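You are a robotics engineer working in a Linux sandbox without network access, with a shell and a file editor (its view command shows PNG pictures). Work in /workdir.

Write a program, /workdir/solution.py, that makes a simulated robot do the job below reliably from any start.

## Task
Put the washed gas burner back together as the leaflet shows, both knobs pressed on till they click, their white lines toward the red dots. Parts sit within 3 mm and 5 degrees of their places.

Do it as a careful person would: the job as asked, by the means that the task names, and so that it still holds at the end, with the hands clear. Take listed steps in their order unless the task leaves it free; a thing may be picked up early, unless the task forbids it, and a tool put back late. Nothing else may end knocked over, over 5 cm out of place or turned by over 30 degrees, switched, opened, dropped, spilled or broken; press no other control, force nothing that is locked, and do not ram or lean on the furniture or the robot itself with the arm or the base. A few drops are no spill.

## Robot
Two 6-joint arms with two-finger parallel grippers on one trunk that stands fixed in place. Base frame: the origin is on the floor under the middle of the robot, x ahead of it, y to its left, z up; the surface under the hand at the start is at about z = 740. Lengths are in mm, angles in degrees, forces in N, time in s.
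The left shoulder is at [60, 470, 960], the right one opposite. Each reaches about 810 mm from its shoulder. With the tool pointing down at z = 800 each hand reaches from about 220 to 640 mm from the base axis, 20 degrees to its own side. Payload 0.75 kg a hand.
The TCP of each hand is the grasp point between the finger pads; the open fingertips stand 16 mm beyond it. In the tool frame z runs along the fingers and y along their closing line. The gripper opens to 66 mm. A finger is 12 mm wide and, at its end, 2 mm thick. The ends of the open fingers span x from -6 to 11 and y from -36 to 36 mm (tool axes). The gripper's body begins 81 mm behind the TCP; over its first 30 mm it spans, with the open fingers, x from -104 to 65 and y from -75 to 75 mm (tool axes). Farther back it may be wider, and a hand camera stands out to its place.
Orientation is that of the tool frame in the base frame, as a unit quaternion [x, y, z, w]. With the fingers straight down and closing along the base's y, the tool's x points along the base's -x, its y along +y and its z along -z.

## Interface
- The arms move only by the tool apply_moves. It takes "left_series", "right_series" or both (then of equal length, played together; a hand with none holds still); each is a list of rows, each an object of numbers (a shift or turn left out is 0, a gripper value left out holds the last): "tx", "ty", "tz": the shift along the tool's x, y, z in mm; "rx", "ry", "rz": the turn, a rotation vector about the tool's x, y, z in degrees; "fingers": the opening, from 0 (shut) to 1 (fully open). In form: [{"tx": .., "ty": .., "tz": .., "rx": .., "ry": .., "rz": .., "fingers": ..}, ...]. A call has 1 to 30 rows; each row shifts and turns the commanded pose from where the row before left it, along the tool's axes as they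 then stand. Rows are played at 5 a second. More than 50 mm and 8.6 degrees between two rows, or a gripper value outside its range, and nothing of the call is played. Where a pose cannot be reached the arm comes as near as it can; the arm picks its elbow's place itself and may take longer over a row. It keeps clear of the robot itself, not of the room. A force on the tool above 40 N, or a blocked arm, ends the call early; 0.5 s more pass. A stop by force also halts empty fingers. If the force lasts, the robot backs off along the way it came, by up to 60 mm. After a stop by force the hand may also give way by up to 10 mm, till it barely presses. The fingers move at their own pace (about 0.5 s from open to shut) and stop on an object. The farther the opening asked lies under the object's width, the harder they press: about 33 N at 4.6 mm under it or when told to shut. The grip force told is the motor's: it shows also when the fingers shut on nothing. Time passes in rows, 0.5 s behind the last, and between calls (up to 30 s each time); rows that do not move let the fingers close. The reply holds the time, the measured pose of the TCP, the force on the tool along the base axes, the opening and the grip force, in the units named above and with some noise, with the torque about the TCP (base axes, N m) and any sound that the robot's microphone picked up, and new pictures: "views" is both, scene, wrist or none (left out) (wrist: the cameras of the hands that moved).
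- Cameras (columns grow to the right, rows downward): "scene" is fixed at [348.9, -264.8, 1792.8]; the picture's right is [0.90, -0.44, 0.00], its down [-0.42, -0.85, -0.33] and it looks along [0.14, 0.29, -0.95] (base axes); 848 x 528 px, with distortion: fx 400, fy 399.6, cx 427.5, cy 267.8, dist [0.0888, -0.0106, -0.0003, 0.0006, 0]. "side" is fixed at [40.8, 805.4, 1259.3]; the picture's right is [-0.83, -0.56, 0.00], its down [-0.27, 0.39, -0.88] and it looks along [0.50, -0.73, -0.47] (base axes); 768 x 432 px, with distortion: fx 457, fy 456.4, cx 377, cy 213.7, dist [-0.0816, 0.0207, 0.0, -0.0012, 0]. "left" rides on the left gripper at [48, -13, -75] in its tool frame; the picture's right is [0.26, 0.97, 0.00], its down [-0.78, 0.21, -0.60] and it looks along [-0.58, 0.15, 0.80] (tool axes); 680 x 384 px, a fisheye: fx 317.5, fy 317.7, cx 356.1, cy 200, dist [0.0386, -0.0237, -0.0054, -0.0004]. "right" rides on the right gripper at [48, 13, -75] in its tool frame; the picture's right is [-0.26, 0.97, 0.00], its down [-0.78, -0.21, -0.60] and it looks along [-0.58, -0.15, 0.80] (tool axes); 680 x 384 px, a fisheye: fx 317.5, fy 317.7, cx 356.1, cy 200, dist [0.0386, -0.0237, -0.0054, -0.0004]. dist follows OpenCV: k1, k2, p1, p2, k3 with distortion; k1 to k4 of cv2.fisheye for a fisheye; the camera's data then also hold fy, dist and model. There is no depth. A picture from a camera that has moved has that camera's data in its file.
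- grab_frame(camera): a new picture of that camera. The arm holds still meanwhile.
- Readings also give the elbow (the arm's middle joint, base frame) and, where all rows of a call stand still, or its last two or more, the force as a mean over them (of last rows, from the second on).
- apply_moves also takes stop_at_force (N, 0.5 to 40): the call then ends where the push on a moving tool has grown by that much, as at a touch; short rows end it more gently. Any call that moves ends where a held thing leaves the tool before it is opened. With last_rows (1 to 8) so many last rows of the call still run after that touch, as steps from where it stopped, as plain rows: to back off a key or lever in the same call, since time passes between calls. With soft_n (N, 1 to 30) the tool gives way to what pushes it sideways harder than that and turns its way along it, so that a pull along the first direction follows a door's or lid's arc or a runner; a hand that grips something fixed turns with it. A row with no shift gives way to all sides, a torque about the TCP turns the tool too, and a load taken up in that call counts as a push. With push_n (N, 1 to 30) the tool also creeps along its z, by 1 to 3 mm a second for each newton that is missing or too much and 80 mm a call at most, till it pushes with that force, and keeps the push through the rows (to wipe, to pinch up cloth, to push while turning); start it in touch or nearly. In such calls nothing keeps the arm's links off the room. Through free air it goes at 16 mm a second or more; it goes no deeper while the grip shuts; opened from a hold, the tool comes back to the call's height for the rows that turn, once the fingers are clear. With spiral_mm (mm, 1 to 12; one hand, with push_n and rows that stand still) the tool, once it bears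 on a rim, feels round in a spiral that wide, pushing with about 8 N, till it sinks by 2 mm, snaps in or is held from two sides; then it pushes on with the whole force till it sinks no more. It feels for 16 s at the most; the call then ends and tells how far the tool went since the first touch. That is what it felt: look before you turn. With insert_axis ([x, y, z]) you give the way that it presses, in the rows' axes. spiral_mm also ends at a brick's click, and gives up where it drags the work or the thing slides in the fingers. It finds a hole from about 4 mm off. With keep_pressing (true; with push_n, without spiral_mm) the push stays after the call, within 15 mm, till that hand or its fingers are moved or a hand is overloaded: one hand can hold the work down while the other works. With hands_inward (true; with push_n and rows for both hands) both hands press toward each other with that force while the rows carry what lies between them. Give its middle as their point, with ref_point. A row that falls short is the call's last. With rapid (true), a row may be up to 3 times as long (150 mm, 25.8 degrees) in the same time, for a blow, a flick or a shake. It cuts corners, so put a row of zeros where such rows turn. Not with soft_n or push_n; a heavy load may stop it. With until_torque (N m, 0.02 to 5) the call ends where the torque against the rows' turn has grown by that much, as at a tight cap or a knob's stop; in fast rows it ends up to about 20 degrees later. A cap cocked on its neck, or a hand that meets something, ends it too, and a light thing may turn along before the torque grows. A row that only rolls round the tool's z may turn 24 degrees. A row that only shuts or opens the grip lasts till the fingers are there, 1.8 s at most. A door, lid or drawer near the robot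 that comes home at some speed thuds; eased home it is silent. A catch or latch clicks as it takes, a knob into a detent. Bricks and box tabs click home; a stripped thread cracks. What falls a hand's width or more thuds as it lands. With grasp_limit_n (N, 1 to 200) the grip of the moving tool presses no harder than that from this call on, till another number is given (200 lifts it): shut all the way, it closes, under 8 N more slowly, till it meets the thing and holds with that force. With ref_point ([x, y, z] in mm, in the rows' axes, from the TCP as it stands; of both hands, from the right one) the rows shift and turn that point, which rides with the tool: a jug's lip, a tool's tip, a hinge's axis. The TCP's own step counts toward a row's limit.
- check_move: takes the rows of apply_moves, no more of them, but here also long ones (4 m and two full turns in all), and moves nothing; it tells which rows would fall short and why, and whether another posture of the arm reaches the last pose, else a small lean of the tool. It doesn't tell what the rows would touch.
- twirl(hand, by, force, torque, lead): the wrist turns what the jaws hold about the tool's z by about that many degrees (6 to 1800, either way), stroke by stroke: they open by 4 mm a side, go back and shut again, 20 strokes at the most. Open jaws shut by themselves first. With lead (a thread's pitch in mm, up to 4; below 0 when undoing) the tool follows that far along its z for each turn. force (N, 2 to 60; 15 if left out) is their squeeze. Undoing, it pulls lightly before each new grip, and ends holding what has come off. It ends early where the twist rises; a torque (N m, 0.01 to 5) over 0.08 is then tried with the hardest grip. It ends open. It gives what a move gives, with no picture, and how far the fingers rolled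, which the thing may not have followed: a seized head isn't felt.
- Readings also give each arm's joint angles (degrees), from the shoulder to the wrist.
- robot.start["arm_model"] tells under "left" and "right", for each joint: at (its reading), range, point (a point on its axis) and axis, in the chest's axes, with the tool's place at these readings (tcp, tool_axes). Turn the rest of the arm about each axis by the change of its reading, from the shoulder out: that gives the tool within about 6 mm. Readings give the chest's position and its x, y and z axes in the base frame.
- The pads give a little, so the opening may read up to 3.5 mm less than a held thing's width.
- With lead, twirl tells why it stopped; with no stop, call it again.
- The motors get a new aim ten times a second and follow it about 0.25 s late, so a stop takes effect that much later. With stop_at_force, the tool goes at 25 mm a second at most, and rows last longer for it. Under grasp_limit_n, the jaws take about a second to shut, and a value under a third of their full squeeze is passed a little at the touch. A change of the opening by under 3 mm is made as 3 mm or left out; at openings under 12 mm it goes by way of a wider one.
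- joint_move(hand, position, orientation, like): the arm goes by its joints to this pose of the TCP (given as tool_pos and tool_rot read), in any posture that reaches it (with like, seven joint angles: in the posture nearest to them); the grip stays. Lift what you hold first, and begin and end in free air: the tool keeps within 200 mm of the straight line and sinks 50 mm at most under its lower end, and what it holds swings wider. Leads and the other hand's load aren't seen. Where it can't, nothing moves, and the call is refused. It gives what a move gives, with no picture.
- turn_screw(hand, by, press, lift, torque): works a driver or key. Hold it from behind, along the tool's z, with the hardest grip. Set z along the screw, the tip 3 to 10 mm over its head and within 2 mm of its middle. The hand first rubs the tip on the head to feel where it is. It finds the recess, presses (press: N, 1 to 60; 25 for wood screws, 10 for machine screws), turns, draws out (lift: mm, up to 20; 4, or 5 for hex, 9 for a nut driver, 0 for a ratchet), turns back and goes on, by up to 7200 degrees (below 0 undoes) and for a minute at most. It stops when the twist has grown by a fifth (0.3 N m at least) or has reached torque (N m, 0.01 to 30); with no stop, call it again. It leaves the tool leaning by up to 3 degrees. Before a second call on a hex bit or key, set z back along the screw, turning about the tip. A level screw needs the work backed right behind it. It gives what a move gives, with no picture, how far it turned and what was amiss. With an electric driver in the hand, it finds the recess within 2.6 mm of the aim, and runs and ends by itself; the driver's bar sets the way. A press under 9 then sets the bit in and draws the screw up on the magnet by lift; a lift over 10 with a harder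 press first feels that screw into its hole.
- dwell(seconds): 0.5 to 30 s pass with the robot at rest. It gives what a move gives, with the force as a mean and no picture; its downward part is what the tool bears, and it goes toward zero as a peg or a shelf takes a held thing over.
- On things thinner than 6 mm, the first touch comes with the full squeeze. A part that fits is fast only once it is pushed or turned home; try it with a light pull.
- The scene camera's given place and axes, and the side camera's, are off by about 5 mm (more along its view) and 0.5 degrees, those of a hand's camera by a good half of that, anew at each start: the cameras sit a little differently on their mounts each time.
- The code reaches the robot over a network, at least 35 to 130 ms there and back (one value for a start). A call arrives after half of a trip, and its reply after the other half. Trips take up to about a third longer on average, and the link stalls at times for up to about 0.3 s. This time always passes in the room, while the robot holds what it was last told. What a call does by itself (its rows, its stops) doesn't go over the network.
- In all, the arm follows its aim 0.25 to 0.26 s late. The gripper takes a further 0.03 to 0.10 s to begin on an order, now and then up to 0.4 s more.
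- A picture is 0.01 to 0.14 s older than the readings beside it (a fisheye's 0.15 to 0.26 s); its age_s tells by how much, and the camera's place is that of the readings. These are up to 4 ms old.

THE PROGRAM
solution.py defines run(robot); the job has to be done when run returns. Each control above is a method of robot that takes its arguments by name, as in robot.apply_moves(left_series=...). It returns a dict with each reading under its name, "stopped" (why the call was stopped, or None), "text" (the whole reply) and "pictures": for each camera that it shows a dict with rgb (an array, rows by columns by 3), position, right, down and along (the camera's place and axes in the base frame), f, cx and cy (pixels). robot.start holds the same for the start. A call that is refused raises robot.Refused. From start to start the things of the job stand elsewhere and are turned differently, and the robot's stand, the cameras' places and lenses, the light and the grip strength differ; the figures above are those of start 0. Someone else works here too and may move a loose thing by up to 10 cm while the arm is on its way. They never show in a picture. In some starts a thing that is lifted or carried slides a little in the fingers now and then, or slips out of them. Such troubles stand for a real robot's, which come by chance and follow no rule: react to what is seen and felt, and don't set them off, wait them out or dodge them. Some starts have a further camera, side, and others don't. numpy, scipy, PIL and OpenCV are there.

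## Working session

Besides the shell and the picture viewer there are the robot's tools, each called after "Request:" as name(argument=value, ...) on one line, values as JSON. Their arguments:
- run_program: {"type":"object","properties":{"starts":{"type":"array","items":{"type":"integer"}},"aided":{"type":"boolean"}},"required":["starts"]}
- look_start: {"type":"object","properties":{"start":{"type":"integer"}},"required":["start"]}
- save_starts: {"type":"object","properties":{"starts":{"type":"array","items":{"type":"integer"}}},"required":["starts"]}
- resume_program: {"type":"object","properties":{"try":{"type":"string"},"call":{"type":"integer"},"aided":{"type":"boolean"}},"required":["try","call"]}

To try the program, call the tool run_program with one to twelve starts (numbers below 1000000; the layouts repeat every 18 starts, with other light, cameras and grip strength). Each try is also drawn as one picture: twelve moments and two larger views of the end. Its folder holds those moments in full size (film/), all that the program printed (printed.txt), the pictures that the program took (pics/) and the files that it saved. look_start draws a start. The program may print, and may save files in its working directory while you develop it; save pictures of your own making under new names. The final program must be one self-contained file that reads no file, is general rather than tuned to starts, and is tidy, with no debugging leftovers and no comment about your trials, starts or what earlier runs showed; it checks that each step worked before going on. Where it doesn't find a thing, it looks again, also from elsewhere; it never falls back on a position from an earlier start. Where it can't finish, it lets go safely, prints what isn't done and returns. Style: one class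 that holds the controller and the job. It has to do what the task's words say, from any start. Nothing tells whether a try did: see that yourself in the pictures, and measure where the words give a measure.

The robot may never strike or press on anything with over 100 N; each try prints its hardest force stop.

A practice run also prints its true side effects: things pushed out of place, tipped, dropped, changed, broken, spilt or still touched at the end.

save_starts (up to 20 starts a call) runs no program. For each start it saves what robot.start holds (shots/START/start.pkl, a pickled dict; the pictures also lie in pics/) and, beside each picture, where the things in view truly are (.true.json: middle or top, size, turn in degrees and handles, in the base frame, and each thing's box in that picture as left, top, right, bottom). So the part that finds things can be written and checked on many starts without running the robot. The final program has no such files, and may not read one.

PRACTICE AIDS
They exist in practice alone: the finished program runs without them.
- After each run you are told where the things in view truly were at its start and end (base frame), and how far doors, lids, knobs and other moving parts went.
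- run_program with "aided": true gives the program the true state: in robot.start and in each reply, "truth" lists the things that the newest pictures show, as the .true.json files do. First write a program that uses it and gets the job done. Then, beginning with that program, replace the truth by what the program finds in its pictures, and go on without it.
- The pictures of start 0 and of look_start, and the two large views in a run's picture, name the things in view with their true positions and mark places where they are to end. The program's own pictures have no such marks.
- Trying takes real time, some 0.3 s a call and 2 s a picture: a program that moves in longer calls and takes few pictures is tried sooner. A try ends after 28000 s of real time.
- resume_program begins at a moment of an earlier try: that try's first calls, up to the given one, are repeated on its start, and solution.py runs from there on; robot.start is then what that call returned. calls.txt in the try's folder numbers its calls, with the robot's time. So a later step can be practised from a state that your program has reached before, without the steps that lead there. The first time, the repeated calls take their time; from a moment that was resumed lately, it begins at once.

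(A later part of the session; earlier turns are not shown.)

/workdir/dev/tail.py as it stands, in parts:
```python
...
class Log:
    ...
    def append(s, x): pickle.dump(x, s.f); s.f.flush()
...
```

```bash
cd /workdir; dev/n 022_start200 500 780 | grep -v "   move" | cut -c1-200 | head -220
```

```text
 500 886 creep [-0.12 -0.83 32.23] stalled 0.00 push 0.50
 501 887 creep [-0.53 -1.22 28.86] stalled 0.00 push 1.60
 502 888 creep [-0.35 -1.27 25.79] stalled 0.00 push 1.40
 503 888 creep [-0.04 -0.8 22. ] stalled 0.00 push 1.10
 504 889 creep [ 0.37 -0.51 19.57] stalled 0.00 push 1.20
 505 890 creep [ 0.85 0.05 17.55] stalled 0.00 push 2.00
 506 891 creep [ 0.43 -0.11 15.55] stalled 0.00 push 1.70
 507 891 creep [ 0.6 -0.08 12.55] stalled 0.00 push 2.10
 508 892 creep [ 0.69 -0.4 9.26] stalled 0.00 push 1.80
 509 893 creep [ 0.85 -0.17 6.97] stalled 0.00 push 2.60
 510 894 creep [0.63 0.05 4.24] stalled 0.00 push 2.10
 511 894 creep [0.8 0.09 2.73] stalled 0.74 push 7.20
 512 895 creep [1.54 0.78 2.54] stalled 3.18 push 10.90
 512 895 inserted 0 [0. 0.] [-1.66 0.45 0.54 0.07 3.2 -0.24] False
 513 895 base right 0.92 119 [ 0.17 0.17 0.21 0.04 0. -0.02]
 513 895 held 0.88 0.94 114 [-0.08 0.2 -2.52 0.25 2.54 0.03] opening 8.30
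 513 895 sits 3.76 [ 0.62 -0.14 3.1 ] 0.70 0.00
 517 900 base right 0.97 113 [0.01 0.03 0.29 0.04 0. 0. ]
 517 900 placed pan prong 0.84 0.84 49 [-0.02 -0.09 0.05 -0.21 -0.16 0.06]
 517 900 sits 0.10 [-0.02 -0.09 0.05] 0.26 0.06
 517 900 checkpoint 8
 519 906 tray 0.97 133 [0.41 0.01]
 519 906 measure pan prong 0.93 104 [ 664.5 -398.03 743.74] -93.55 2.41 [0.17 0.29 0.35]
 519 906 measure pan prong 1.00 34 [ 665.11 -298.2 743.54] -94.63 2.37 [-0.24 -0.02 0.06]
 519 906 MOVE pan prong _pick right 20.37 61 35.00 q [ 0.92 31.1 79.41 19. 51.01 -47. ]
 522 916 measure pan prong 0.96 90 [ 665.12 -397.77 743.89] -90.19 2.12 [0.62 0.26 0.15]
 524 919 creep [ -8.26 -11.84 39.96] stalled 12.57 push 1.80
 525 920 creep [ -7.75 -11.84 39.6 ] stalled 15.11 push 2.50
 526 920 creep [ -7.75 -10.15 39.61] stalled 16.74 push 3.80
 529 924 SETBACK the fingers did not close on the pan prong
 532 933 tray 1.00 136 [0.75 0. ]
 532 933 measure pan prong 0.84 103 [ 666.52 -297.91 743.84] -93.82 2.51 [1.41 0.29 0.3 ]
 532 933 MOVE pan prong _pick right 23.26 335 45.00 q [ 12.71 32.41 76.8 14. 47.8 -33.7 ]
 535 943 measure pan prong 0.93 142 [ 666.15 -298.05 743.88] -92.32 2.68 [-0.37 -0.14 0.04]
 537 945 creep [-18.75 2.33 20.07] stalled 0.00 push 4.30
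 538 946 creep [-17.71 2.61 17.8 ] stalled 0.00 push 3.70
 539 947 creep [-15.28 2.26 16.16] stalled 0.00 push 2.90
 540 947 creep [-13.75 0.74 13.41] stalled 0.00 push 3.60
 541 948 creep [-11.56 1.1 10.94] stalled 0.00 push 3.00
 542 949 creep [-9.28 0.33 9.22] stalled 0.00 push 3.60
 543 950 creep [-6.82 0.5 7.13] stalled 0.00 push 3.00
 544 951 creep [-5.26 0.03 4.28] stalled 0.00 push 3.10
 545 951 creep [-2.79 0.64 2.65] stalled 0.00 push 3.00
 546 952 creep [-0.4 -0.47 0.33] stalled 0.00 push 3.10
 547 954 closed 19.50 20
 548 954 creep [ -0.78 -0.16 -17.58] stalled 2.37 push -7.90
 549 955 creep [ -1.84 0.16 -17.13] stalled 4.69 push -6.80
 550 956 creep [ -2. 0.18 -15.67] stalled 5.51 push -7.70
 551 957 creep [ -1.93 0.21 -12.11] stalled 3.16 push -6.40
 552 957 creep [ -1.08 0.31 -10.04] stalled 3.06 push -7.40
 553 958 creep [-1.17 0.53 -8.47] stalled 3.70 push -7.90
 554 959 creep [-0.97 0.71 -5.69] stalled 2.53 push -7.70
 555 960 creep [-0.98 0.76 -4.12] stalled 3.18 push -8.00
 556 960 creep [1.45 0.2 1.16] stalled 0.00 push -7.30
 558 962 held 0.88 0.92 263 [ 1.34 -0.47 -0.71 1.05 1.55 0.77] opening 19.50
 558 962 MOVE pan prong _pass left 14.55 181 56.00 q [ 32.81 -15.48 116. 0.4 79.48 2.9 ]
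 562 980 held 0.86 0.95 262 [ 0.31 -0.02 -2.16 -0.1 -1.34 0.34] opening 19.50
 566 990 measure pan prong 0.87 129 [ 421.13 1.06 1040.54] 4.25 26.98 [-1.3 -0.09 0.63]
 568 993 creep [-8.49 20.13 14.35] stalled 0.00 push 1.20
 569 993 creep [-7.88 19.15 11.94] stalled 0.00 push -0.90
 570 994 creep [-6.38 17.02 9.8 ] stalled 0.00 push -1.10
 571 995 creep [-5.89 13.73 9.43] stalled 0.00 push -2.00
 572 996 creep [-5.62 10.89 7.7 ] stalled 0.00 push -1.20
 573 996 creep [-3.47 9.17 5.37] stalled 0.00 push -1.20
 574 997 creep [-3.01 6.01 4.4 ] stalled 0.00 push -1.80
 575 998 creep [-1.85 4.2 3.24] stalled 0.00 push -1.90
 576 999 creep [-1.82 1.6 0.96] stalled 0.00 push -1.30
 577 1000 creep [-0.26 0.13 -0.36] stalled 0.00 push -1.70
 578 1001 closed 19.50 20
 586 1015 held 0.53 0.80 314 [ 0.37 0.24 0.85 0.23 -0.76 -0.32] opening 19.50
 586 1015 MOVE pan prong _put left 7.18 181 56.00 q [ -47.73 12.28 89.4 -36.2 28.41 -100. ]
 588 1022 base left 0.76 34 [-0.08 0.26 -0.18 0.04 0.01 0.02]
 588 1022 held 0.72 0.73 273 [ 1.1 0.31 -0.43 0.23 1.55 -0.51] opening 19.50
 590 1025 creep [-2.25 1.29 29.79] stalled 0.00 push 1.20
 591 1026 creep [-2.26 1.51 22.94] stalled 0.00 push 2.30
 592 1027 creep [-0.97 0.29 21.99] stalled 1.57 push 3.20
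 593 1028 creep [-0.65 -0.58 21.28] stalled 3.51 push 4.70
 594 1028 creep [ 0.14 -0.86 19.9 ] stalled 4.44 push 6.00
 594 1028 inserted 0 [0. 0.] [-0.47 -0.72 17.9 0.49 3.21 0.1 ] False
 596 1030 base left 0.77 30 [-0.07 0.08 -0.06 0.01 0.01 0.01]
 596 1030 held 0.75 0.75 280 [ 0.02 0.35 -0.45 0.07 0.28 -0.36] opening 19.50
 598 1033 creep [ 0.13 0.27 32.27] stalled 1.47 push 0.90
 599 1034 creep [ 0.04 0.05 31.12] stalled 2.75 push 1.90
 600 1034 creep [-0.65 0.44 27.48] stalled 0.28 push 1.70
 601 1035 creep [-1. 0.65 22.45] stalled 0.00 push 3.00
 602 1036 creep [-0.9 -0.71 19.34] stalled 0.00 push 2.80
 603 1037 creep [-1.04 -0.89 16.45] stalled 0.00 push 3.30
 604 1037 creep [-1.01 -1.13 13.13] stalled 0.00 push 3.40
 605 1038 creep [-0.6 -0.81 11.81] stalled 1.02 push 5.30
 606 1039 creep [-0.72 -0.84 10.04] stalled 1.37 push 5.30
 607 1040 creep [-0.52 -1.02 8.27] stalled 1.71 push 7.40
 608 1040 creep [-0.27 -1.12 5.43] stalled 0.46 push 9.20
 609 1041 creep [ 0.16 -1.44 5.17] stalled 3.06 push 8.10
 610 1042 creep [ 0.32 -1.93 4.8 ] stalled 5.51 push 10.00
 611 1043 creep [ 0.64 -2.34 4.76] stalled 8.45 push 10.30
 611 1043 inserted 1 [0.25 0.75] [-0.4 -1.78 2.76 -0.79 3.17 -0.34] False
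 612 1043 base left 0.88 26 [-0.01 0.01 -0. 0. 0. -0. ]
 612 1043 held 0.66 0.73 160 [ 3.97 0.23 -3.66 -0.32 0.29 -0.24] opening 19.50
 612 1043 sits 11.22 [-0.08 -1.07 8.08] 3.46 -0.72
 613 1046 !! ['stopped in row 5 (left hand): the force on the tool passed its limit at 40 N (the readings are from after the stop); the commanded pose is now the measured
 614 1046 base left 0.88 25 [-0.14 0.18 -0.1 0.02 0.01 0. ]
 614 1046 held 0.66 0.73 143 [ 2.03 0.17 -0.39 -0.23 -3.36 -0.17] opening 19.50
 617 1050 creep [-0.91 0.46 21.94] stalled 3.44 push 1.40
 618 1051 creep [-0.46 0.45 19.66] stalled 3.02 push 5.40
 619 1051 creep [-0.56 0.19 16.92] stalled 1.93 push 4.40
 620 1052 creep [-0.34 0.47 14.65] stalled 1.52 push 4.00
 621 1053 creep [-0.2 0.2 13.52] stalled 2.82 push 6.80
 621 1053 inserted 2 [-1.5 1.75] [ 0.04 2.59 11.52 0.41 3.03 0.15] False
 622 1070 !! ['the left tool went since the first touch: [-1.4, -0.2, -2.6]']
 622 1070 felt [ 0.14 2.29 9.06 -2.2 1.23 1.34]
 625 1072 base left 0.23 30 [-0.04 0.04 -0.03 0.01 0. 0. ]
 625 1072 held 0.69 0.74 123 [ 1.18 0.32 -0.54 -0.06 -0.97 0.19] opening 19.50
 627 1075 creep [-0.5 2.34 23.25] stalled 4.08 push 2.80
 628 1076 creep [ 0.47 0.95 23.32] stalled 7.18 push 4.80
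 629 1077 creep [ 1.44 0.27 23.14] stalled 9.91 push 5.40
 630 1078 creep [ 2.12 -0.36 23.07] stalled 12.81 push 7.40
 630 1078 inserted 3 [ 1.75 -2. ] [ 1.3 -4.34 21.07 0.45 3.04 0.01] False
 631 1087 !! ['the left tool went since the first touch: [-4.2, 3.0, -12.6]', 'stopped in row 3 (left hand): it sank and bears again, or is held from two sides; the comma
 631 1087 felt [ 0.49 -0.71 8.9 -3.77 2.41 0.29]
 632 1087 base left 0.12 40 [-0.03 -0.03 0.03 -0.01 -0. -0. ]
 632 1087 held 0.70 0.77 145 [ 1.53 0.32 -0.51 -0.2 -4.33 -0.12] opening 19.50
 632 1087 sits 13.04 [ 0.4 0.77 10.4 ] 2.82 0.23
 633 1090 !! ['stopped in row 4 (left hand): the force on the tool passed its limit at 40 N (the readings are from after the stop); the commanded pose is now the measured
 634 1090 base left 0.16 44 [ 0.04 -0.02 0.01 -0. -0. 0. ]
 634 1090 held 0.59 0.84 121 [ 7.31 0.18 -5.14 -0.15 0.96 0.04] opening 19.50
 637 1094 creep [ 1.35 1.01 34.78] stalled 5.63 push 4.00
 638 1095 creep [ 1.8 0.46 34.68] stalled 8.47 push 4.50
 639 1096 creep [ 1.97 0.17 34.47] stalled 11.16 push 8.20
 639 1096 inserted 4 [ 1.75 -1.75] [ 1.71 -3.66 32.47 -0.65 2.92 0.1 ] False
 640 1106 !! ['the left tool went since the first touch: [-1.7, 0.1, -6.8]', 'stopped in row 3 (left hand): it sank and bears again, or is held from two sides; the comman
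 640 1106 felt [ 1.01 -3.25 25.75 -4.18 1.41 1.35]
 643 1108 base left 0.37 51 [ 0.21 0.02 0.01 0. -0.02 0.03]
 643 1108 held 0.64 0.78 134 [ 2.11 0.14 0.16 -0.14 -2.34 -0.07] opening 19.50
 643 1108 MOVE pan prong _pass right 15.47 142 120.00 q [-32.82 -15.17 116.1 -0.61 79.08 -2.3 ]
 647 1125 held 0.70 0.76 158 [ 0.4 0.08 0. -0.16 -1.25 -0.04] opening 19.50
 651 1135 measure pan prong 0.67 97 [ 344.17 -39.95 1054.19] 121.66 92.38 [-1.79 -1.68 -2.6 ]
 653 1138 creep [ 10.1 -15.1 12.11] stalled 0.00 push 5.50
 654 1138 creep [ 11.41 -14.29 11.99] stalled 2.97 push 4.90
 655 1139 creep [ 11.43 -13.62 10.81] stalled 4.34 push 6.80
 656 1140 creep [ 11.66 -12.76 10.12] stalled 6.03 push 7.60
 662 1153 SETBACK the fingers did not close on the pan prong
 662 1153 MOVE pan prong _pass right 15.58 147 120.00 q [-32.99 -15.17 115.92 -0.3 79.19 -3.1 ]
 664 1158 held 0.74 0.83 155 [-0.52 0.1 -1.09 -0.19 -3.37 -0.12] opening 19.50
 668 1172 measure pan prong 0.62 55 [ 388.26 -49.62 1090.68] -114.49 100.13 [ 3.8 -0.29 0.35]
 670 1175 creep [ -6.86 -16.71 14.55] stalled 0.00 push -0.50
 671 1175 creep [ -5.01 -15.32 13.89] stalled 0.00 push 0.70
 672 1176 creep [ -3.65 -14.32 12.38] stalled 0.00 push 0.70
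 673 1177 creep [ -1.79 -13.52 10.77] stalled 0.00 push 2.40
 674 1178 creep [ -0.82 -12.87 9.02] stalled 0.22 push 2.00
 675 1178 creep [ 1.01 -11.23 7.99] stalled 0.00 push 1.90
 676 1179 creep [ 2.45 -10.09 7.35] stalled 0.36 push 2.90
 677 1180 creep [ 3.94 -8.79 6.45] stalled 0.29 push 2.80
 678 1181 creep [ 5.11 -7.52 5.77] stalled 0.64 push 5.30
 679 1181 creep [ 6.69 -6.33 5.14] stalled 0.87 push 7.10
 680 1182 creep [ 7.72 -5.01 3.9 ] stalled 0.77 push 8.00
 681 1183 creep [ 8.68 -3.65 3. ] stalled 0.66 push 8.50
 688 1200 SETBACK the fingers did not close on the pan prong
 688 1200 MOVE pan prong _pass right 16.47 141 120.00 q [-33.12 -15.12 115.78 -0.31 79.6 -2.7 ]
 690 1202 held 0.80 0.86 149 [ 0.07 0.09 -0.95 -0.16 -1.78 -0.1 ] opening 19.50
 694 1212 measure pan prong 0.82 57 [ 393.42 -41.71 1097.04] -101.41 108.29 [0.82 1.31 1.93]
 696 1215 creep [ -5.31 -17.73 17.95] stalled 1.11 push -0.20
 697 1216 creep [ -4.04 -17.04 17.56] stalled 2.43 push 1.80
 698 1216 creep [ -2.58 -15.95 16.86] stalled 2.94 push 3.90
 699 1217 creep [ -1.23 -14.69 16.26] stalled 3.41 push 5.20
 700 1218 creep [ 0.24 -13.38 16.14] stalled 4.25 push 7.00
 701 1219 creep [ 0.58 -12.54 14.06] stalled 4.19 push 9.70
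 708 1232 SETBACK the fingers did not close on the pan prong
 708 1232 MOVE pan prong _pass right 16.55 144 180.00 q [-33.17 -14.56 115.61 -0.28 79.28 -3.1 ]
 710 1235 held 0.84 0.84 148 [-0.05 0.06 -0.34 -0.17 -0.57 -0.09] opening 19.50
 713 1245 measure pan prong 0.90 40 [ 385.63 -50.37 1090.23] -141.32 105.17 [ 8.31 -0.86 -0.47]
 715 1247 creep [ 8.15 -16.62 5.71] stalled 1.48 push 1.80
 716 1248 creep [ 7.19 -13.41 3.28] stalled 0.00 push 2.10
 717 1249 creep [ 5.36 -10.56 2.97] stalled 0.00 push 1.90
 718 1249 creep [ 4.38 -8.54 2.66] stalled 0.00 push 1.90
 719 1250 creep [ 5.2 -7.78 2.53] stalled 2.48 push 2.90
 720 1251 creep [ 6.37 -6.97 2.43] stalled 5.11 push 3.10
 721 1252 creep [ 7.08 -6.37 2.08] stalled 7.65 push 5.70
 722 1252 creep [ 7.42 -6.09 -0.09] stalled 9.63 push 3.70
 723 1253 creep [ 8.38 -5.63 -0.27] stalled 12.58 push 4.00
 724 1254 creep [ 9.22 -5.04 -0.49] stalled 15.25 push 3.80
 725 1255 creep [10.11 -4.15 -0.4 ] stalled 17.68 push 3.30
 731 1267 SETBACK the fingers did not close on the pan prong
 731 1267 MOVE pan prong _pass right 16.64 146 120.00 q [-33.21 -14.9 115.45 -0.2 79.67 -3.3 ]
 733 1274 held 0.84 0.86 150 [ 0.02 0.02 -0.57 -0.12 -1.22 -0.04] opening 19.50
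 737 1285 measure pan prong 1.00 51 [ 357.3 -26.93 1032.32] 97.16 64.76 [ 1.61 0.03 -1.01]
 739 1287 creep [ 5.59 -21.41 12.77] stalled 1.78 push 0.60
 740 1288 creep [ 6.39 -20.75 12.47] stalled 3.81 push 1.50
 741 1289 creep [ 8.23 -19.56 12.37] stalled 5.46 push 2.40
 742 1289 creep [ 9.19 -18.81 11.96] stalled 7.32 push 3.80
 743 1290 creep [ 10.51 -17.84 11.28] stalled 8.76 push 4.90
 744 1291 creep [ 11.06 -17.13 10.47] stalled 10.35 push 4.30
 745 1292 creep [ 12.36 -15.83 8.33] stalled 10.33 push 4.70
 746 1292 creep [ 13.7 -14.75 7.35] stalled 11.41 push 4.60
 747 1293 creep [ 15.77 -13.51 6.76] stalled 12.69 push 5.40
 748 1294 creep [ 17.23 -12.09 5.65] stalled 13.24 push 5.60
 749 1295 creep [ 18.74 -10.95 4.33] stalled 14.04 push 6.00
 750 1295 creep [20.21 -9.45 3.54] stalled 14.74 push 6.00
 751 1296 creep [21.82 -8.18 3.32] stalled 16.16 push 7.20
 758 1310 SETBACK the fingers did not close on the pan prong
 758 1310 MOVE pan prong _pass right 16.66 149 180.00 q [-33.5 -15.24 115.66 0.1 79.5 -3. ]
 760 1316 held 0.78 0.79 147 [ 0.22 0.02 -0.04 -0.13 -0.05 -0.14] opening 19.50
 764 1331 measure pan prong 0.91 64 [ 344.24 -21.31 1103.3 ] 157.84 130.91 [-0.6 -0.45 1.81]
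 766 1333 creep [ -5.6 -13.29 12.97] stalled 0.00 push -2.30
 767 1334 creep [ -4.89 -11.53 10.99] stalled 0.00 push -2.10
 768 1335 creep [-5.39 -8.93 10.19] stalled 0.00 push -1.00
 769 1335 creep [-4.56 -7.53 6.91] stalled 0.00 push -2.90
 770 1336 creep [-2.75 -5.2 4.31] stalled 0.00 push -2.40
 771 1337 creep [-1.09 -3.02 2.93] stalled 0.00 push -1.90
 772 1338 creep [ 0.32 -0.99 1.52] stalled 0.00 push -2.10
 773 1338 creep [ 1.09 -0.09 1.31] stalled 0.08 push -3.00
 774 1340 closed 8.30 8.70
```

View /workdir/runs/022_start200/film.png

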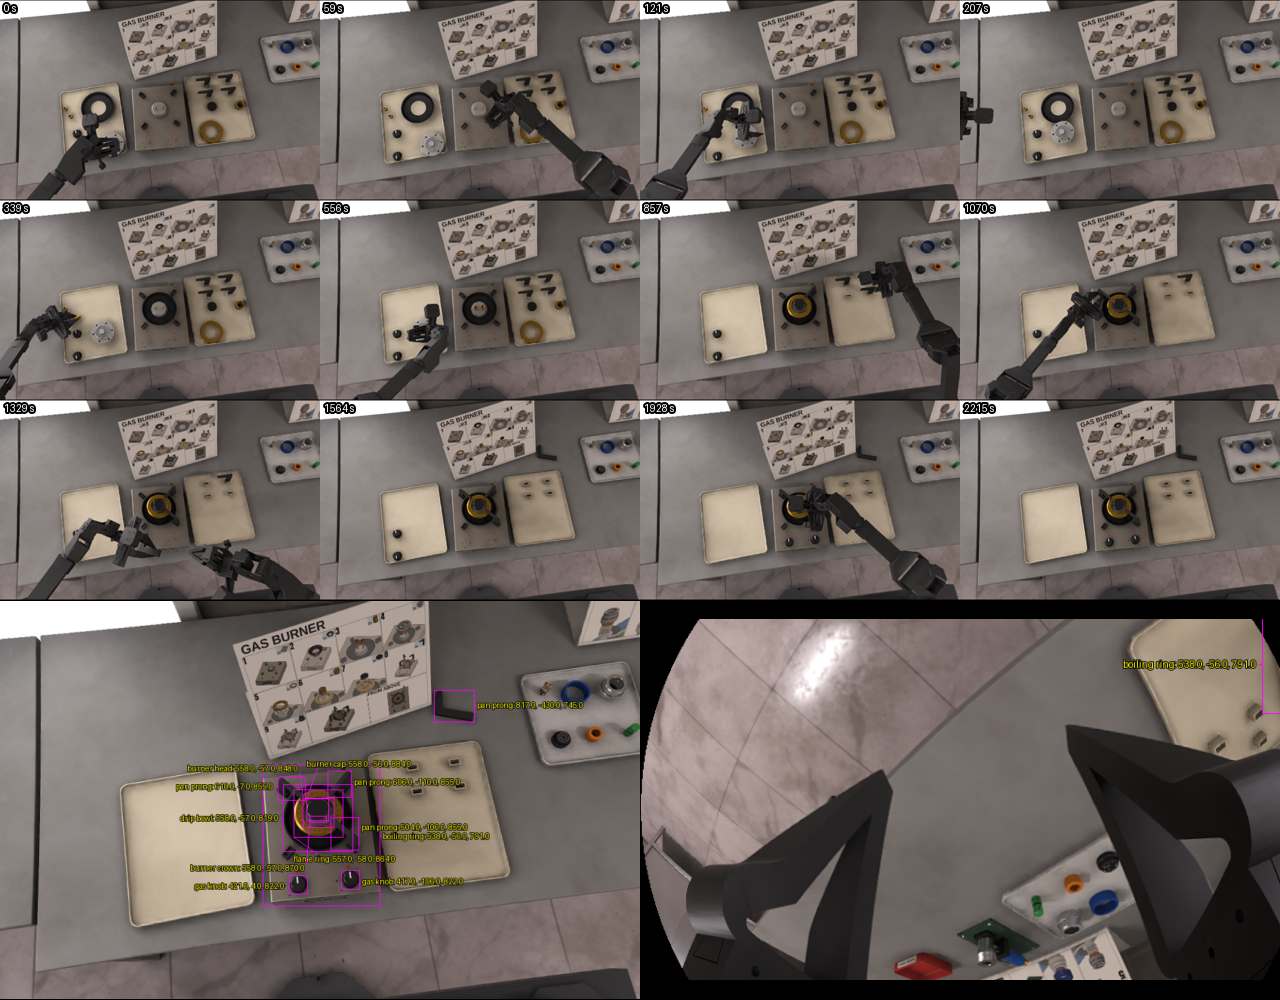

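```bash
cd /workdir; cat dev/n; cat > dev/ins.py <<'E'
import sys,re,glob,subprocess
for run in sys.argv[1:]:
    for d in sorted(glob.glob(f'runs/{run}_*')):
        name=d.split('/')[1]
        L=subprocess.run(['dev/n',name,'0','9999'],capture_output=True,text=True).stdout.splitlines()
        cur=None;out=[]
        for l in L:
            t=l.split(None,2)
            if len(t)<3: continue
            s=t[2]
            if s.startswith('MOVE'):
                cur=None
                if '_put' in s:
                    cur=[t[0],s.split(' q ')[0][5:]]; out.append(cur)
            elif cur is not None:
                if s.startswith('inserted'):
                    v=re.findall(r'\[([^\]]*)\]',s)[1].split()
                    cur.append('I(%s)'%' '.join(v))
                elif s.startswith('felt'): cur.append('F(%s)'%re.findall(r'\[([^\]]*)\]',s)[0].split()[2])
                elif s.startswith('sits'): cur.append('S'+s.split()[1])
                elif s.startswith('SETBACK'): cur.append('SETBACK'); cur=None
                elif 'stopped' in s and 'force' in s: cur.append('FORCE')
        print('==',name)
        for c in out:
            if 'prong' in c[1] or sum(x.startswith('I(') for x in c)>1: print('  ',' '.join(c))
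E
python dev/ins.py 022 | cut -c1-420
```

```text
#!/bin/bash
# dev/n RUN [from to]
d=$(ls -d /workdir/runs/${1} /workdir/runs/${1}_* 2>/dev/null | tail -1); grep -v "^ *File\|^    [a-z~^]\| move \|!! \['stops so far[^']*'\]" $d/notes.txt | awk -v a=${2:-0} -v b=${3:-99999} '$1>=a && $1<=b' | sed 's/  */ /g' | cut -c1-170
== 022_start200
   434 pan prong _put right 2.86 168 38.00 I(-0.92 0.59 1.21 0.22 3.03 0.33) S3.66 S0.56
   496 pan prong _put right 0.23 5 10.00 I(-1.66 0.45 0.54 0.07 3.2 -0.24) S3.76 S0.10
   586 pan prong _put left 7.18 181 56.00 I(-0.47 -0.72 17.9 0.49 3.21 0.1) I(-0.4 -1.78 2.76 -0.79 3.17 -0.34) S11.22 FORCE I(0.04 2.59 11.52 0.41 3.03 0.15) F(9.06) I(1.3 -4.34 21.07 0.45 3.04 0.01) F(8.9) S13.04 FORCE I(1.71 -3.66 32.47 -0.65 2.92 0.1) F(25.75)
   808 pan prong _put left 2.95 170 50.00 I(0.48 -1.41 19.05 -0.17 2.86 -0.06) I(0.35 -2.72 2.03 -0.25 3.4 0.32) S4.81 S0.99
   968 knob _put left 2.10 84 10.00 I(-0.42 -0.7 12.34 -0.26 -0.13 -0.43) I(-0.79 -0.84 11.95 -0.17 -0.16 -0.43) I(0.9 -1.51 13.93 0.25 0.25 -0.33) I(1.17 -1.07 13.99 0.53 0.2 -0.13) I(-0.02 -1.38 12.94 -0.22 0.16 0.2) I(-0.41 -0.64 0.12 -1.12 -1.51 -0.09) S0.35 S0.49 S3.16 S-0.96 S-62.16 SETBACK
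== 022_start201
== 022_start202
   368 burner cap _put right 4.75 252 48.00 I(-1.24 0.59 4.94 0.06 0.37 -0.36) I(-2.85 -0.17 6. -0.13 0.42 -0.31) I(-0.18 -0.32 0.76 -0.12 0.2 -0.26) S0.29 S-0.36
   518 pan prong _put right 3.26 154 44.00 I(0.05 1.58 0.3 0.23 2.77 0.1) S3.87 S0.47
   599 pan prong _put right 8.92 56 62.00 I(-2.11 -0.08 -0.77 0.1 3.39 -0.14) S-2.29 S-0.01 S-58.24
   679 pan prong _put left 2.27 3 10.00 I(-0.21 -0.59 0.9 -1. 2.86 -0.08) S4.27 S0.43 S-47.35
   761 pan prong _put left 0.16 6 20.00 I(-1.78 -0.31 -0.06 -0.09 3.88 0.09) S3.18 S0.13
== 022_start203
   133 mixer tube _put left 3.50 169 28.00 I(0.2 0.92 11.63 -0.25 -0.59 0.03) I(-0.48 -0.32 0.23 0.28 0.09 -0.17) S0.38 S-0.01
   206 mixer tube _put left 3.21 182 28.00 I(-0.44 -0.76 10.56 0.08 0.08 0.21) I(-0.09 0.55 9.6 -0.2 0.39 -0.35) I(0.77 1.17 0.11 -0.57 0.54 -0.11) S0.27 S-0.25
   312 flame ring _put right 2.42 456 28.00 I(-2.25 0.74 1.88 -0.11 0.02 0.1) S5.43 I(0.11 -0.46 2.21 0.34 -0.78 0.08) S2.73 S0.41
   493 pan prong _put right 3.16 168 38.00 I(-1.05 0.78 1.42 0.04 3.14 -0.16) S3.83 S0.49
   553 pan prong _put right 0.18 5 10.00 I(-0.69 -0.22 0.68 0.25 3.34 -0.23) S2.21 S0.00 S-37.88
   618 pan prong _put left 2.38 169 44.00 I(-0.34 -1.42 0.82 -0.68 3.07 -0.19) S3.32 S0.73
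   741 pan prong _put right 2.72 153 38.00 I(-0.76 -1.26 1.19 0.55 3.63 -0.25) S4.47 S0.57
   781 knob _put left 2.09 164 20.00 FORCE I(1.74 -2.26 2.14 -0.37 -0.64 -0.29) I(1.07 -1.89 -0.94 -2. -1.19 -0.) S0.30
== 022_start204
   157 mixer tube _put left 3.41 186 28.00 I(-0.27 -0.68 10.62 0.09 -0.04 -0.19) I(-0.08 0.21 -0.5 1.49 -0.16 -0.48) S0.21 S0.23
   371 pan prong _put right 2.94 168 38.00 I(-0.51 1.13 1.5 -0.4 3.17 -0.38) S4.09 S0.56
   523 pan prong _put right 0.06 5 10.00 I(-2.14 0.01 0.39 0.28 3.91 -0.31) S3.93 S0.55 S-36.58
   589 pan prong _put left 2.73 169 44.00 I(-0.57 -1.82 0.3 -0.97 3.38 -0.4) S2.82 S0.99 S-46.05
   670 pan prong _put left 0.35 7 28.00 I(-2.85 0.68 0.26 0.32 3.99 0.08) S4.03 S0.21
== 022_start205
   452 pan prong _put right 2.92 155 50.00 I(-0.34 2.15 1.28 0.16 3.26 -0.14) S3.87 S0.93
   509 pan prong _put right 0.36 7 28.00 I(-0.69 0.38 16.36 -0.09 3.15 -0.05) I(-0.06 -0.79 1.52 0.13 4.23 0.1) S5.47 S-1.36
   653 pan prong _put left 1.38 3 10.00 I(-0.22 -0.5 2.24 0.53 3.05 -0.23) S5.26 S0.11
   758 pan prong _put right 3.50 170 50.00 I(-0.38 -1.05 0.86 0.23 2.7 -0.34) S3.33 S0.84
== 022_start206
   156 mixer tube _put left 2.85 145 20.00 I(1.61 0.69 9.89 0.1 -0.61 0.14) I(-0.28 -0.35 0.23 0.13 -0.55 0.52) S0.51 S0.06
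   359 burner cap _put right 4.41 201 35.00 I(-1.27 0.38 5.03 0.22 0.37 0.28) I(-1.5 1.77 4.97 -0.07 0.12 0.44) I(-2.13 1.3 0.76 -0.62 -0.72 0.25) S0.78 S-0.07
   428 pan prong _put right 2.13 154 44.00 I(-0.12 1.82 0.94 -0.34 3. -0.23) S4.88 S0.80
   486 pan prong _put right 0.38 5 10.00 I(-2.05 0.75 0.74 -0.14 3.73 -0.25) S4.76 S0.68
   560 pan prong _put left 5.79 160 62.00 I(-0.07 -0.56 0.77 -0.21 2.81 -0.01) S5.19 S0.76
   672 pan prong _put right 2.30 169 44.00 I(-0.56 -0.94 0.83 -0.54 2.77 -0.15) S3.72 S1.31
== 022_start207
   126 mixer tube _put left 3.70 205 35.00 I(-2.34 -0.28 10.41 -0.43 0.71 -0.04) I(-0.44 0.41 10.39 -0.37 0.36 -0.15) I(0.95 0.03 0.27 -0.22 -0.27 0.) S0.53 S0.08
   494 pan prong _put right 2.67 2 20.00 I(-0.77 0.95 1.16 -0.69 2.94 0.23) S4.30 S0.56
   629 pan prong _put right 4.69 48 35.00 I(-1.31 -0.23 1.7 0.2 3.48 -0.2) S4.07 S0.54 S-48.64
   749 pan prong _put left 2.86 169 44.00 I(-0.38 -1.92 0.36 -0.39 3.04 -0.54) S3.82 S1.08 S-48.20
   845 pan prong _put right 3.77 153 38.00 I(1.11 -2.42 19.24 -0.75 2.54 0.12) I(-0.83 -1.69 16.58 -0.72 2.74 -0.31) I(0.26 -3.6 17.13 -0.78 2.98 -0.25) F(14.82) I(-1.45 0.12 -0.27 -1.55 3.34 0.15) S2.00 S0.67
== 022_start208
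   120 drip bowl _put left 4.48 47 28.00 I(0.98 -0.25 10.36 -0.66 -0.46 0.05) I(0.2 -1.01 10.95 0.27 0.19 -0.61) I(0.9 -3.15 12.07 -0.55 -0.3 0.23) F(1.91) S2.96 S0.18
   210 mixer tube _put left 3.25 215 35.00 I(0.28 -0.76 10.19 -0.22 -0.22 -0.33) I(0.6 -0.07 -0. -0.21 -0.46 -0.01) S0.06 S-0.35 S-71.12
   469 pan prong _put right 3.80 168 38.00 I(-0.96 1.44 0.72 0.99 3.21 0.74) S3.24 S0.53
   533 pan prong _put right 0.02 4 0.00 I(-1. -0.35 1.83 -0.06 3.33 -0.12) S4.49 S1.41
   582 pan prong _put right 9.38 68 35.00 I(0.66 -1.53 27.42 -0.15 2.89 -0.22) I(3.56 1.05 17.86 0.06 1.68 0.01) I(-2.9 -0.3 36.08 -0.07 3.15 -0.) F(0.04) S7.86 S-2.90
   725 pan prong _put right 2.55 153 38.00 I(-1.72 -1.01 -1.66 0.41 3.57 -0.81) S3.54 S0.34
   796 knob _put left 2.70 54 20.00 I(-0.06 -1.17 11.71 0.12 -0.02 0.42) I(2.07 -1.7 12.36 -0.94 -0.21 0.26) I(0.02 -0.9 -2.67 -1.37 -0.43 -0.28) S0.06 S-42.38
== 022_start209
   163 mixer tube _put left 3.30 169 28.00 I(1.97 0.56 10.85 0.07 -0.3 0.07) I(0.36 0.27 -0.09 -0.14 0.16 -0.02) S0.12 S-0.09
   408 pan prong _put right 5.35 156 56.00 I(1.46 1.89 1.93 2.23 2.14 -0.8) S4.45 S1.84
   467 pan prong _put right 0.54 8 35.00 I(-2.14 0.55 1.82 0.13 5.27 -0.52) S7.57 S0.11
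   575 pan prong _put left 7.66 215 62.00 I(-1.03 -2.81 2.6 -1.62 3.27 -0.03) S6.14 S2.22 S0.63
   775 pan prong _put left 3.82 151 50.00 I(-1.25 -1.1 2.81 -0.88 3.52 -0.34) S6.09 S4.30 S3.74 S3.43
   821 knob _put left 2.71 84 10.00 I(1.06 -1.33 11.29 -0.06 -0.33 0.24) I(0.84 -0.3 -2.32 -0.64 -1.02 0.17) S0.25
```

```bash
cd /workdir; dev/n 022_start200 960 1125 | grep -v creep | cut -c1-200 | head -90; echo; dev/n 022_start203 778 835 | cut -c1-200
```

```text
 966 1790 closed 29.10 30.50
 968 1792 held 0.85 0.91 162 [-0.09 0.29 0.11 -0.16 -0.21 -0.02] opening 29.10
 968 1792 MOVE knob _put left 2.10 84 10.00 q [-20.09 28.86 101.93 -5. 59.34 -24.9 ]
 971 1804 base left 0.34 87 [ 0.06 0.14 -0.03 0.01 -0. 0.01]
 971 1804 held 0.80 0.83 163 [ 0.54 0.17 -0.61 -0.12 -1.79 -0.02] opening 29.10
 980 1813 inserted 0 [0. 0.] [-0.42 -0.7 12.34 -0.26 -0.13 -0.43] False
 982 1814 base left 0.73 89 [ 0.04 0.48 -0.26 0.06 0.02 0.02]
 982 1814 held 0.81 0.82 162 [ 0.05 0.19 -0.1 -0.13 -0.16 -0.04] opening 29.10
 992 1823 inserted 1 [0.5 0.5] [-0.79 -0.84 11.95 -0.17 -0.16 -0.43] False
 994 1824 base left 0.72 86 [-0.01 -0.05 0.09 -0.02 0.01 0.01]
 994 1824 held 0.80 0.80 163 [ 0.08 0.19 -0.12 -0.09 0.05 -0.02] opening 29.10
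1001 1831 inserted 2 [ 1.25 -0.5 ] [ 0.9 -1.51 13.93 0.25 0.25 -0.33] False
1003 1832 base left 0.71 87 [ 0.1 0.18 -0.01 0.01 0. 0.02]
1003 1832 held 0.79 0.79 163 [-0.03 0.18 0.05 -0.11 0.05 -0.02] opening 29.10
1011 1840 inserted 3 [ 1.5 -0.75] [ 1.17 -1.07 13.99 0.53 0.2 -0.13] False
1013 1841 base left 0.70 87 [ 0.13 0.03 0.12 -0.01 -0.01 0.02]
1013 1841 held 0.83 0.83 163 [ 0.04 0.2 -0.04 -0.07 -0.15 -0.02] opening 29.10
1022 1850 inserted 4 [ 1. -1.75] [-0.02 -1.38 12.94 -0.22 0.16 0.2 ] False
1024 1851 base left 0.74 90 [-0.02 0.29 -0.18 0.04 0.02 0.01]
1024 1851 held 0.78 0.80 162 [ 0.11 0.2 -0.19 -0.08 -0.16 -0.03] opening 29.10
1042 1866 !! ['heard: snap']
1042 1866 inserted 5 [-2. 0.5] [-0.41 -0.64 0.12 -1.12 -1.51 -0.09] True
1046 1869 base left 0.72 98 [-0.18 0.4 -0.36 0.06 0.04 0.01]
1046 1869 placed knob 0.85 0.85 115 [-1.48 -0.13 0.15 -0.43 0.45 -0.01]
1046 1869 sits 0.35 [-1.48 -0.13 0.15] 0.62 -0.11
1046 1869 checkpoint 12
1052 1891 base right 0.36 33 [ 0.13 0.21 0.14 0.02 -0.03 0.02]
1052 1891 placed pan prong 0.88 0.88 102 [-0.88 0.35 -0.13 -1.16 -3.01 -0.77]
1052 1891 sits 0.49 [-0.88 0.35 -0.13] 3.23 -0.77
1054 1894 base right 0.69 81 [-0.47 0.46 -0.41 0.02 0.07 0.06]
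1054 1894 placed pan prong 0.67 0.94 53 [-0.17 0.33 2.62 2.2 -2.19 -1.3 ]
1054 1894 sits 3.16 [-0.17 0.33 2.62] 3.11 -1.30
1060 1912 base left 0.09 23 [ 0. 0.04 -0.02 0. 0. 0. ]
1060 1912 placed pan prong 0.74 0.98 106 [ 0.82 2.04 -1.48 2.45 -1.9 3.56]
1060 1912 sits -0.96 [ 0.82 2.04 -1.48] 3.10 3.56
1066 1930 base right 0.41 80 [-0.55 -0.14 -0.24 -0.05 0.06 0.06]
1066 1930 placed pan prong 0.04 0.04 102 [-0.16 -0.01 -0.03 -0.01 -2.39 -0.01]
1068 1933 base right 0.75 67 [-0.73 0.48 -0.18 0.04 0.09 0.08]
1068 1933 placed pan prong 0.10 0.10 106 [-0.01 -0.12 0.1 0.67 0.69 0.14]
1074 1950 base left 0.58 89 [-0.31 -0.12 -0.17 -0.01 0.04 -0.01]
1074 1950 placed pan prong 0.29 0.29 28 [-0.09 0.26 0.01 -0.81 -0.81 0.06]
1080 1967 tray 0.79 84 [ 2.34 -19.55]
1080 1967 measure pan prong 0.03 103 [492.25 12.34 811.51] 131.57 0.82 [-0.96 0.14 -0.28]
1080 1967 measure pan prong 0.16 25 [402.53 120.08 744.7 ] -90.02 2.30 [-0.05 -0.01 0. ]
1080 1967 measure pan prong 0.31 26 [412.73 59.14 740.66] -88.88 2.28 [-1.85 -0.95 -0.04]
1080 1967 measure pan prong 0.35 46 [389.99 -3.45 740.68] -95.18 2.26 [ 2.41 -0.54 -0.01]
1080 1967 measure pan prong 0.00 41 [489.58 51.09 740.7 ] -78.00 2.30 [0. 0. 0.]
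1080 1967 measure pan prong 0.00 48 [495.58 81.09 744.7 ] -96.00 2.30 [-0. 0. 0.]
1080 1967 sought pan prong False 0.68 [508.58 -4.91 858.3 ] [0. 0. 1.]
1086 1983 tray 0.93 176 [ 1.03 19.37]
1086 1983 measure pan prong 0.58 19 [493.04 12.07 811.95] 132.10 0.30 [-0.17 -0.13 0.15]
1086 1983 measure pan prong 0.84 43 [287.64 441.12 740.61] -92.41 2.11 [-0.05 -1.17 -0.09]
1086 1983 measure pan prong 0.42 55 [336.09 202.6 740.71] -91.35 2.31 [0.4 0.31 0.02]
1086 1983 measure pan prong 0.54 76 [287.04 412.28 740.99] -93.05 2.75 [-0.65 8.99 0.29]
1086 1983 measure pan prong 0.32 99 [334.23 239.06 740.7 ] -91.57 2.13 [ 1.54 -2.23 0.01]
1086 1983 measure pan prong 0.35 116 [331.57 304.59 740.7 ] -91.22 2.11 [-1.12 -2.7 0.01]
1086 1983 sought pan prong False 0.68 [508.58 -4.91 858.3 ] [0. 0. 1.]
1088 1986 tray 0.92 191 [1.02 0.37]
1088 1986 measure pan prong 0.61 18 [493.74 12.62 811.01] 132.10 2.24 [ 0.53 0.42 -0.79]
1088 1986 measure pan prong 0.32 135 [333.25 277.4 740.7 ] -91.57 2.55 [-0.03 6.23 0.01]
1088 1986 measure pan prong 0.64 64 [291.62 280.19 740.71] -92.25 2.29 [0.33 0.02 0.01]
1088 1986 measure pan prong 0.33 131 [331.38 316.23 740.77] -91.32 2.29 [1.09 0.07 0.07]
1088 1986 measure pan prong 0.37 97 [291.62 245.51 740.7 ] -92.23 2.36 [0.33 1.34 0.01]
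1088 1986 measure pan prong 0.28 114 [334.52 241.37 740.84] -91.57 2.30 [1.23 0.21 0.15]
1088 1986 sought pan prong False 0.68 [508.58 -4.91 858.3 ] [0. 0. 1.]
1092 1999 tray 0.97 229 [2.3 0.75]
1092 1999 measure pan prong 0.46 39 [490.24 11.09 797.64] 130.70 5.92 [ -2.97 -1.11 -14.15]
1092 1999 measure pan prong 0.90 91 [ 277.11 -137.44 740.81] -97.56 2.36 [1.42 2.27 0.12]
1092 1999 measure pan prong 0.51 89 [ 272.83 -172.57 740.71] -97.27 2.30 [0.14 0.14 0.02]
1092 1999 measure pan prong 0.40 67 [ 267.95 -219.16 740.69] -97.06 2.40 [-7.74 1.55 -0.01]
1092 1999 measure pan prong 0.38 100 [ 319.92 -313.67 740.7 ] -94.13 2.26 [-0.77 0.04 0. ]
1092 1999 measure pan prong 0.91 89 [ 278.1 -130.63 740.68] -97.50 2.30 [-24.59 -5.92 -0.02]
1092 1999 sought pan prong True 0.91 [ 281.4 -106.01 786.22] [0.01 0.04 1. ]
1094 2004 tray 0.97 100 [-4.28 0.44]
1094 2004 measure pan prong 0.13 127 [ 282.63 -128.13 742.5 ] -97.15 3.10 [4.53 2.5 1.82]
1094 2004 measure pan prong 0.83 88 [203.29 -36.33 740.82] -105.65 2.55 [0.89 4.68 0.12]
1094 2004 measure pan prong 0.96 73 [211.54 -10.68 740.7 ] -105.39 2.29 [0.14 0.33 0. ]
1094 2004 measure pan prong 0.91 56 [220.35 18.18 740.65] -100.74 2.30 [-0.05 -0.82 -0.05]
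1094 2004 measure pan prong 0.54 106 [ 232.91 -187.19 740.64] -94.40 2.14 [ 0.51 -2.19 -0.05]
1094 2004 measure pan prong 0.63 97 [ 233.23 -231.06 740.45] -93.90 1.65 [ -8.16 -10.06 -0.25]
1094 2004 sought pan prong True 0.90 [218.25 13.24 786.24] [0.01 0.04 1. ]
1100 2022 tray 0.84 90 [-5.19 0.62]
1100 2022 measure pan prong 0.21 127 [214.07 -0.81 740.31] -104.62 2.88 [ 2.53 9.86 -0.39]
1100 2022 measure pan prong 0.60 81 [174.6 56.22 740.68] -92.99 2.18 [-0.64 -1.02 -0.01]
1100 2022 measure pan prong 0.41 96 [232.47 123.67 740.73] -85.29 2.17 [ 0.22 -8.56 0.04]
1100 2022 measure pan prong 0.56 91 [204.91 101.27 740.62] -94.46 2.06 [ 2.67 -3.97 -0.07]
1100 2022 measure pan prong 0.41 117 [232.9 6.5 740.62] -83.99 1.94 [ 3.66 -2.74 -0.08]
1100 2022 measure pan prong 0.54 132 [204.67 76.01 740.72] -94.69 2.34 [5.42 0.77 0.03]
1100 2022 sought pan prong False 0.68 [218.25 13.24 786.24] [0.01 0.04 1. ]
1102 2026 tray 0.95 238 [ 4.57 -0.66]

 778 1250 creep [-3.49 0.04 -1.56] stalled 0.00 push 3.10
 779 1251 closed 29.10 30.50
 781 1253 held 0.27 0.86 164 [-1.75 0.09 0.43 0.01 -1.71 0.01] opening 29.10
 781 1253 MOVE knob _put left 2.09 164 20.00 q [ -7.42 20.74 119.07 -32.51 29.91 78.4 ]
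 784 1262 base left 0.85 40 [ 0.03 -0.45 0.18 -0.04 -0.02 -0.02]
 784 1262 held 0.65 0.79 167 [ 0.98 0.04 1.31 -0.08 -0.93 0.02] opening 28.70
 786 1266 creep [-0.29 2.49 36.18] stalled 0.00 push 2.90
 787 1267 creep [-0.76 3.24 31.08] stalled 0.00 push 3.20
 788 1268 creep [-1.13 3.97 26.61] stalled 0.00 push 1.70
 789 1268 creep [-0.58 0.93 24.68] stalled 0.11 push 3.70
 790 1269 creep [ 0.04 0.26 20.69] stalled 0.00 push 2.00
 791 1270 creep [ 0.39 -0.67 20.26] stalled 2.35 push 4.40
 792 1271 creep [ 0.32 -0.38 17.79] stalled 1.64 push 3.80
 793 1272 creep [ 0.57 -0.71 17.15] stalled 3.69 push 11.80
 794 1272 creep [ 0.58 -0.74 17.15] stalled 6.70 push 13.10
 795 1273 creep [ 0.83 -1.15 16.83] stalled 9.21 push 14.20
 796 1274 creep [ 0.73 -1.35 16.72] stalled 12.05 push 16.30
 797 1275 creep [ 1.02 -1.45 15.83] stalled 13.71 push 19.10
 798 1275 creep [ 1.02 -1.46 15.62] stalled 16.40 push 20.80
 799 1276 creep [ 1.05 -1.61 15.42] stalled 19.09 push 23.00
 800 1277 creep [ 1.45 -2.34 14.8 ] stalled 21.16 push 24.90
 801 1278 creep [ 1.56 -2.47 14.51] stalled 23.73 push 25.60
 802 1278 creep [ 2.02 -2.63 14. ] stalled 25.96 push 28.70
 803 1280 !! ['stopped in row 1 (left hand): the force on the tool passed its limit at 41 N (the readings are from after the stop); the commanded pose is now the measured
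 803 1280 creep [ 1.85 -2.16 14.14] stalled inf push 2.60
 803 1280 inserted 0 [0. 0.] [ 1.74 -2.26 2.14 -0.37 -0.64 -0.29] False
 806 1282 base left 0.99 77 [ 0.34 -0.3 0.35 -0.03 -0.05 0. ]
 806 1282 held 0.73 0.83 170 [ 0.06 0.15 -0.63 0.01 4.35 -0. ] opening 28.70
 808 1285 creep [ 0.9 0.29 40.63] stalled 1.62 push 0.80
 809 1286 creep [ 0.75 -0.43 38.97] stalled 2.14 push 3.80
 810 1287 creep [ 0.42 -0.32 35.97] stalled 0.64 push 2.90
 811 1287 creep [ 0.33 -0.16 33.58] stalled 0.05 push 3.90
 812 1288 creep [-0.32 0.09 30.89] stalled 0.00 push 2.70
 813 1289 creep [-0.36 0.33 27.29] stalled 0.00 push 3.00
 814 1290 creep [-0.02 -0.47 23.93] stalled 0.00 push 2.40
 815 1290 creep [ 0.54 -1.28 22.77] stalled 1.26 push 4.90
 816 1291 creep [ 0.74 -1.18 19.38] stalled 0.00 push 3.50
 817 1292 creep [ 0.51 -1.22 17.81] stalled 0.65 push 3.10
 818 1293 creep [ 0.76 -1.15 15.17] stalled 0.00 push 3.60
 819 1294 creep [ 0.7 -1.09 13.09] stalled 0.00 push 3.60
 820 1294 creep [ 0.87 -1.17 12.69] stalled 2.41 push 7.00
 821 1295 creep [ 1.2 -1.89 12.16] stalled 4.60 push 13.20
 822 1296 creep [ 1.21 -1.94 12.12] stalled 7.55 push 14.30
 823 1297 creep [ 1.28 -2.08 12.04] stalled 10.42 push 17.60
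 824 1297 creep [ 1.35 -2.28 12. ] stalled 13.36 push 20.90
 825 1298 creep [ 1.36 -2.29 12.04] stalled 16.42 push 21.50
 826 1299 creep [ 1.39 -2.36 11.93] stalled 19.26 push 23.90
 827 1300 !! ['heard: snap']
 827 1300 creep [ 1.42 -2.08 11.06] stalled 20.96 push 26.00
 827 1300 inserted 1 [-0.25 0.25] [ 1.07 -1.89 -0.94 -2. -1.19 -0. ] True
 831 1304 base left 1.00 82 [ 0.03 -0.38 0.36 -0.04 -0.03 -0.01]
 831 1304 placed knob 0.91 0.91 104 [ 0.31 -0.71 0.17 -0.2 0.34 0.02]
 831 1304 sits 0.30 [ 0.31 -0.71 0.17] 0.39 -0.96
 831 1304 checkpoint 11
 834 1312 tray 1.00 163 [-0.08 -0.14]
 834 1312 measure knob 0.97 66 [388.2 351.04 743.99] -46.66 0.01 [ 0.03 -0.33 -0.08]
 834 1312 MOVE knob _pick left 0.93 119 0.00 q [-15.53 26.34 96.42 -6.21 74.99 -15. ]
```

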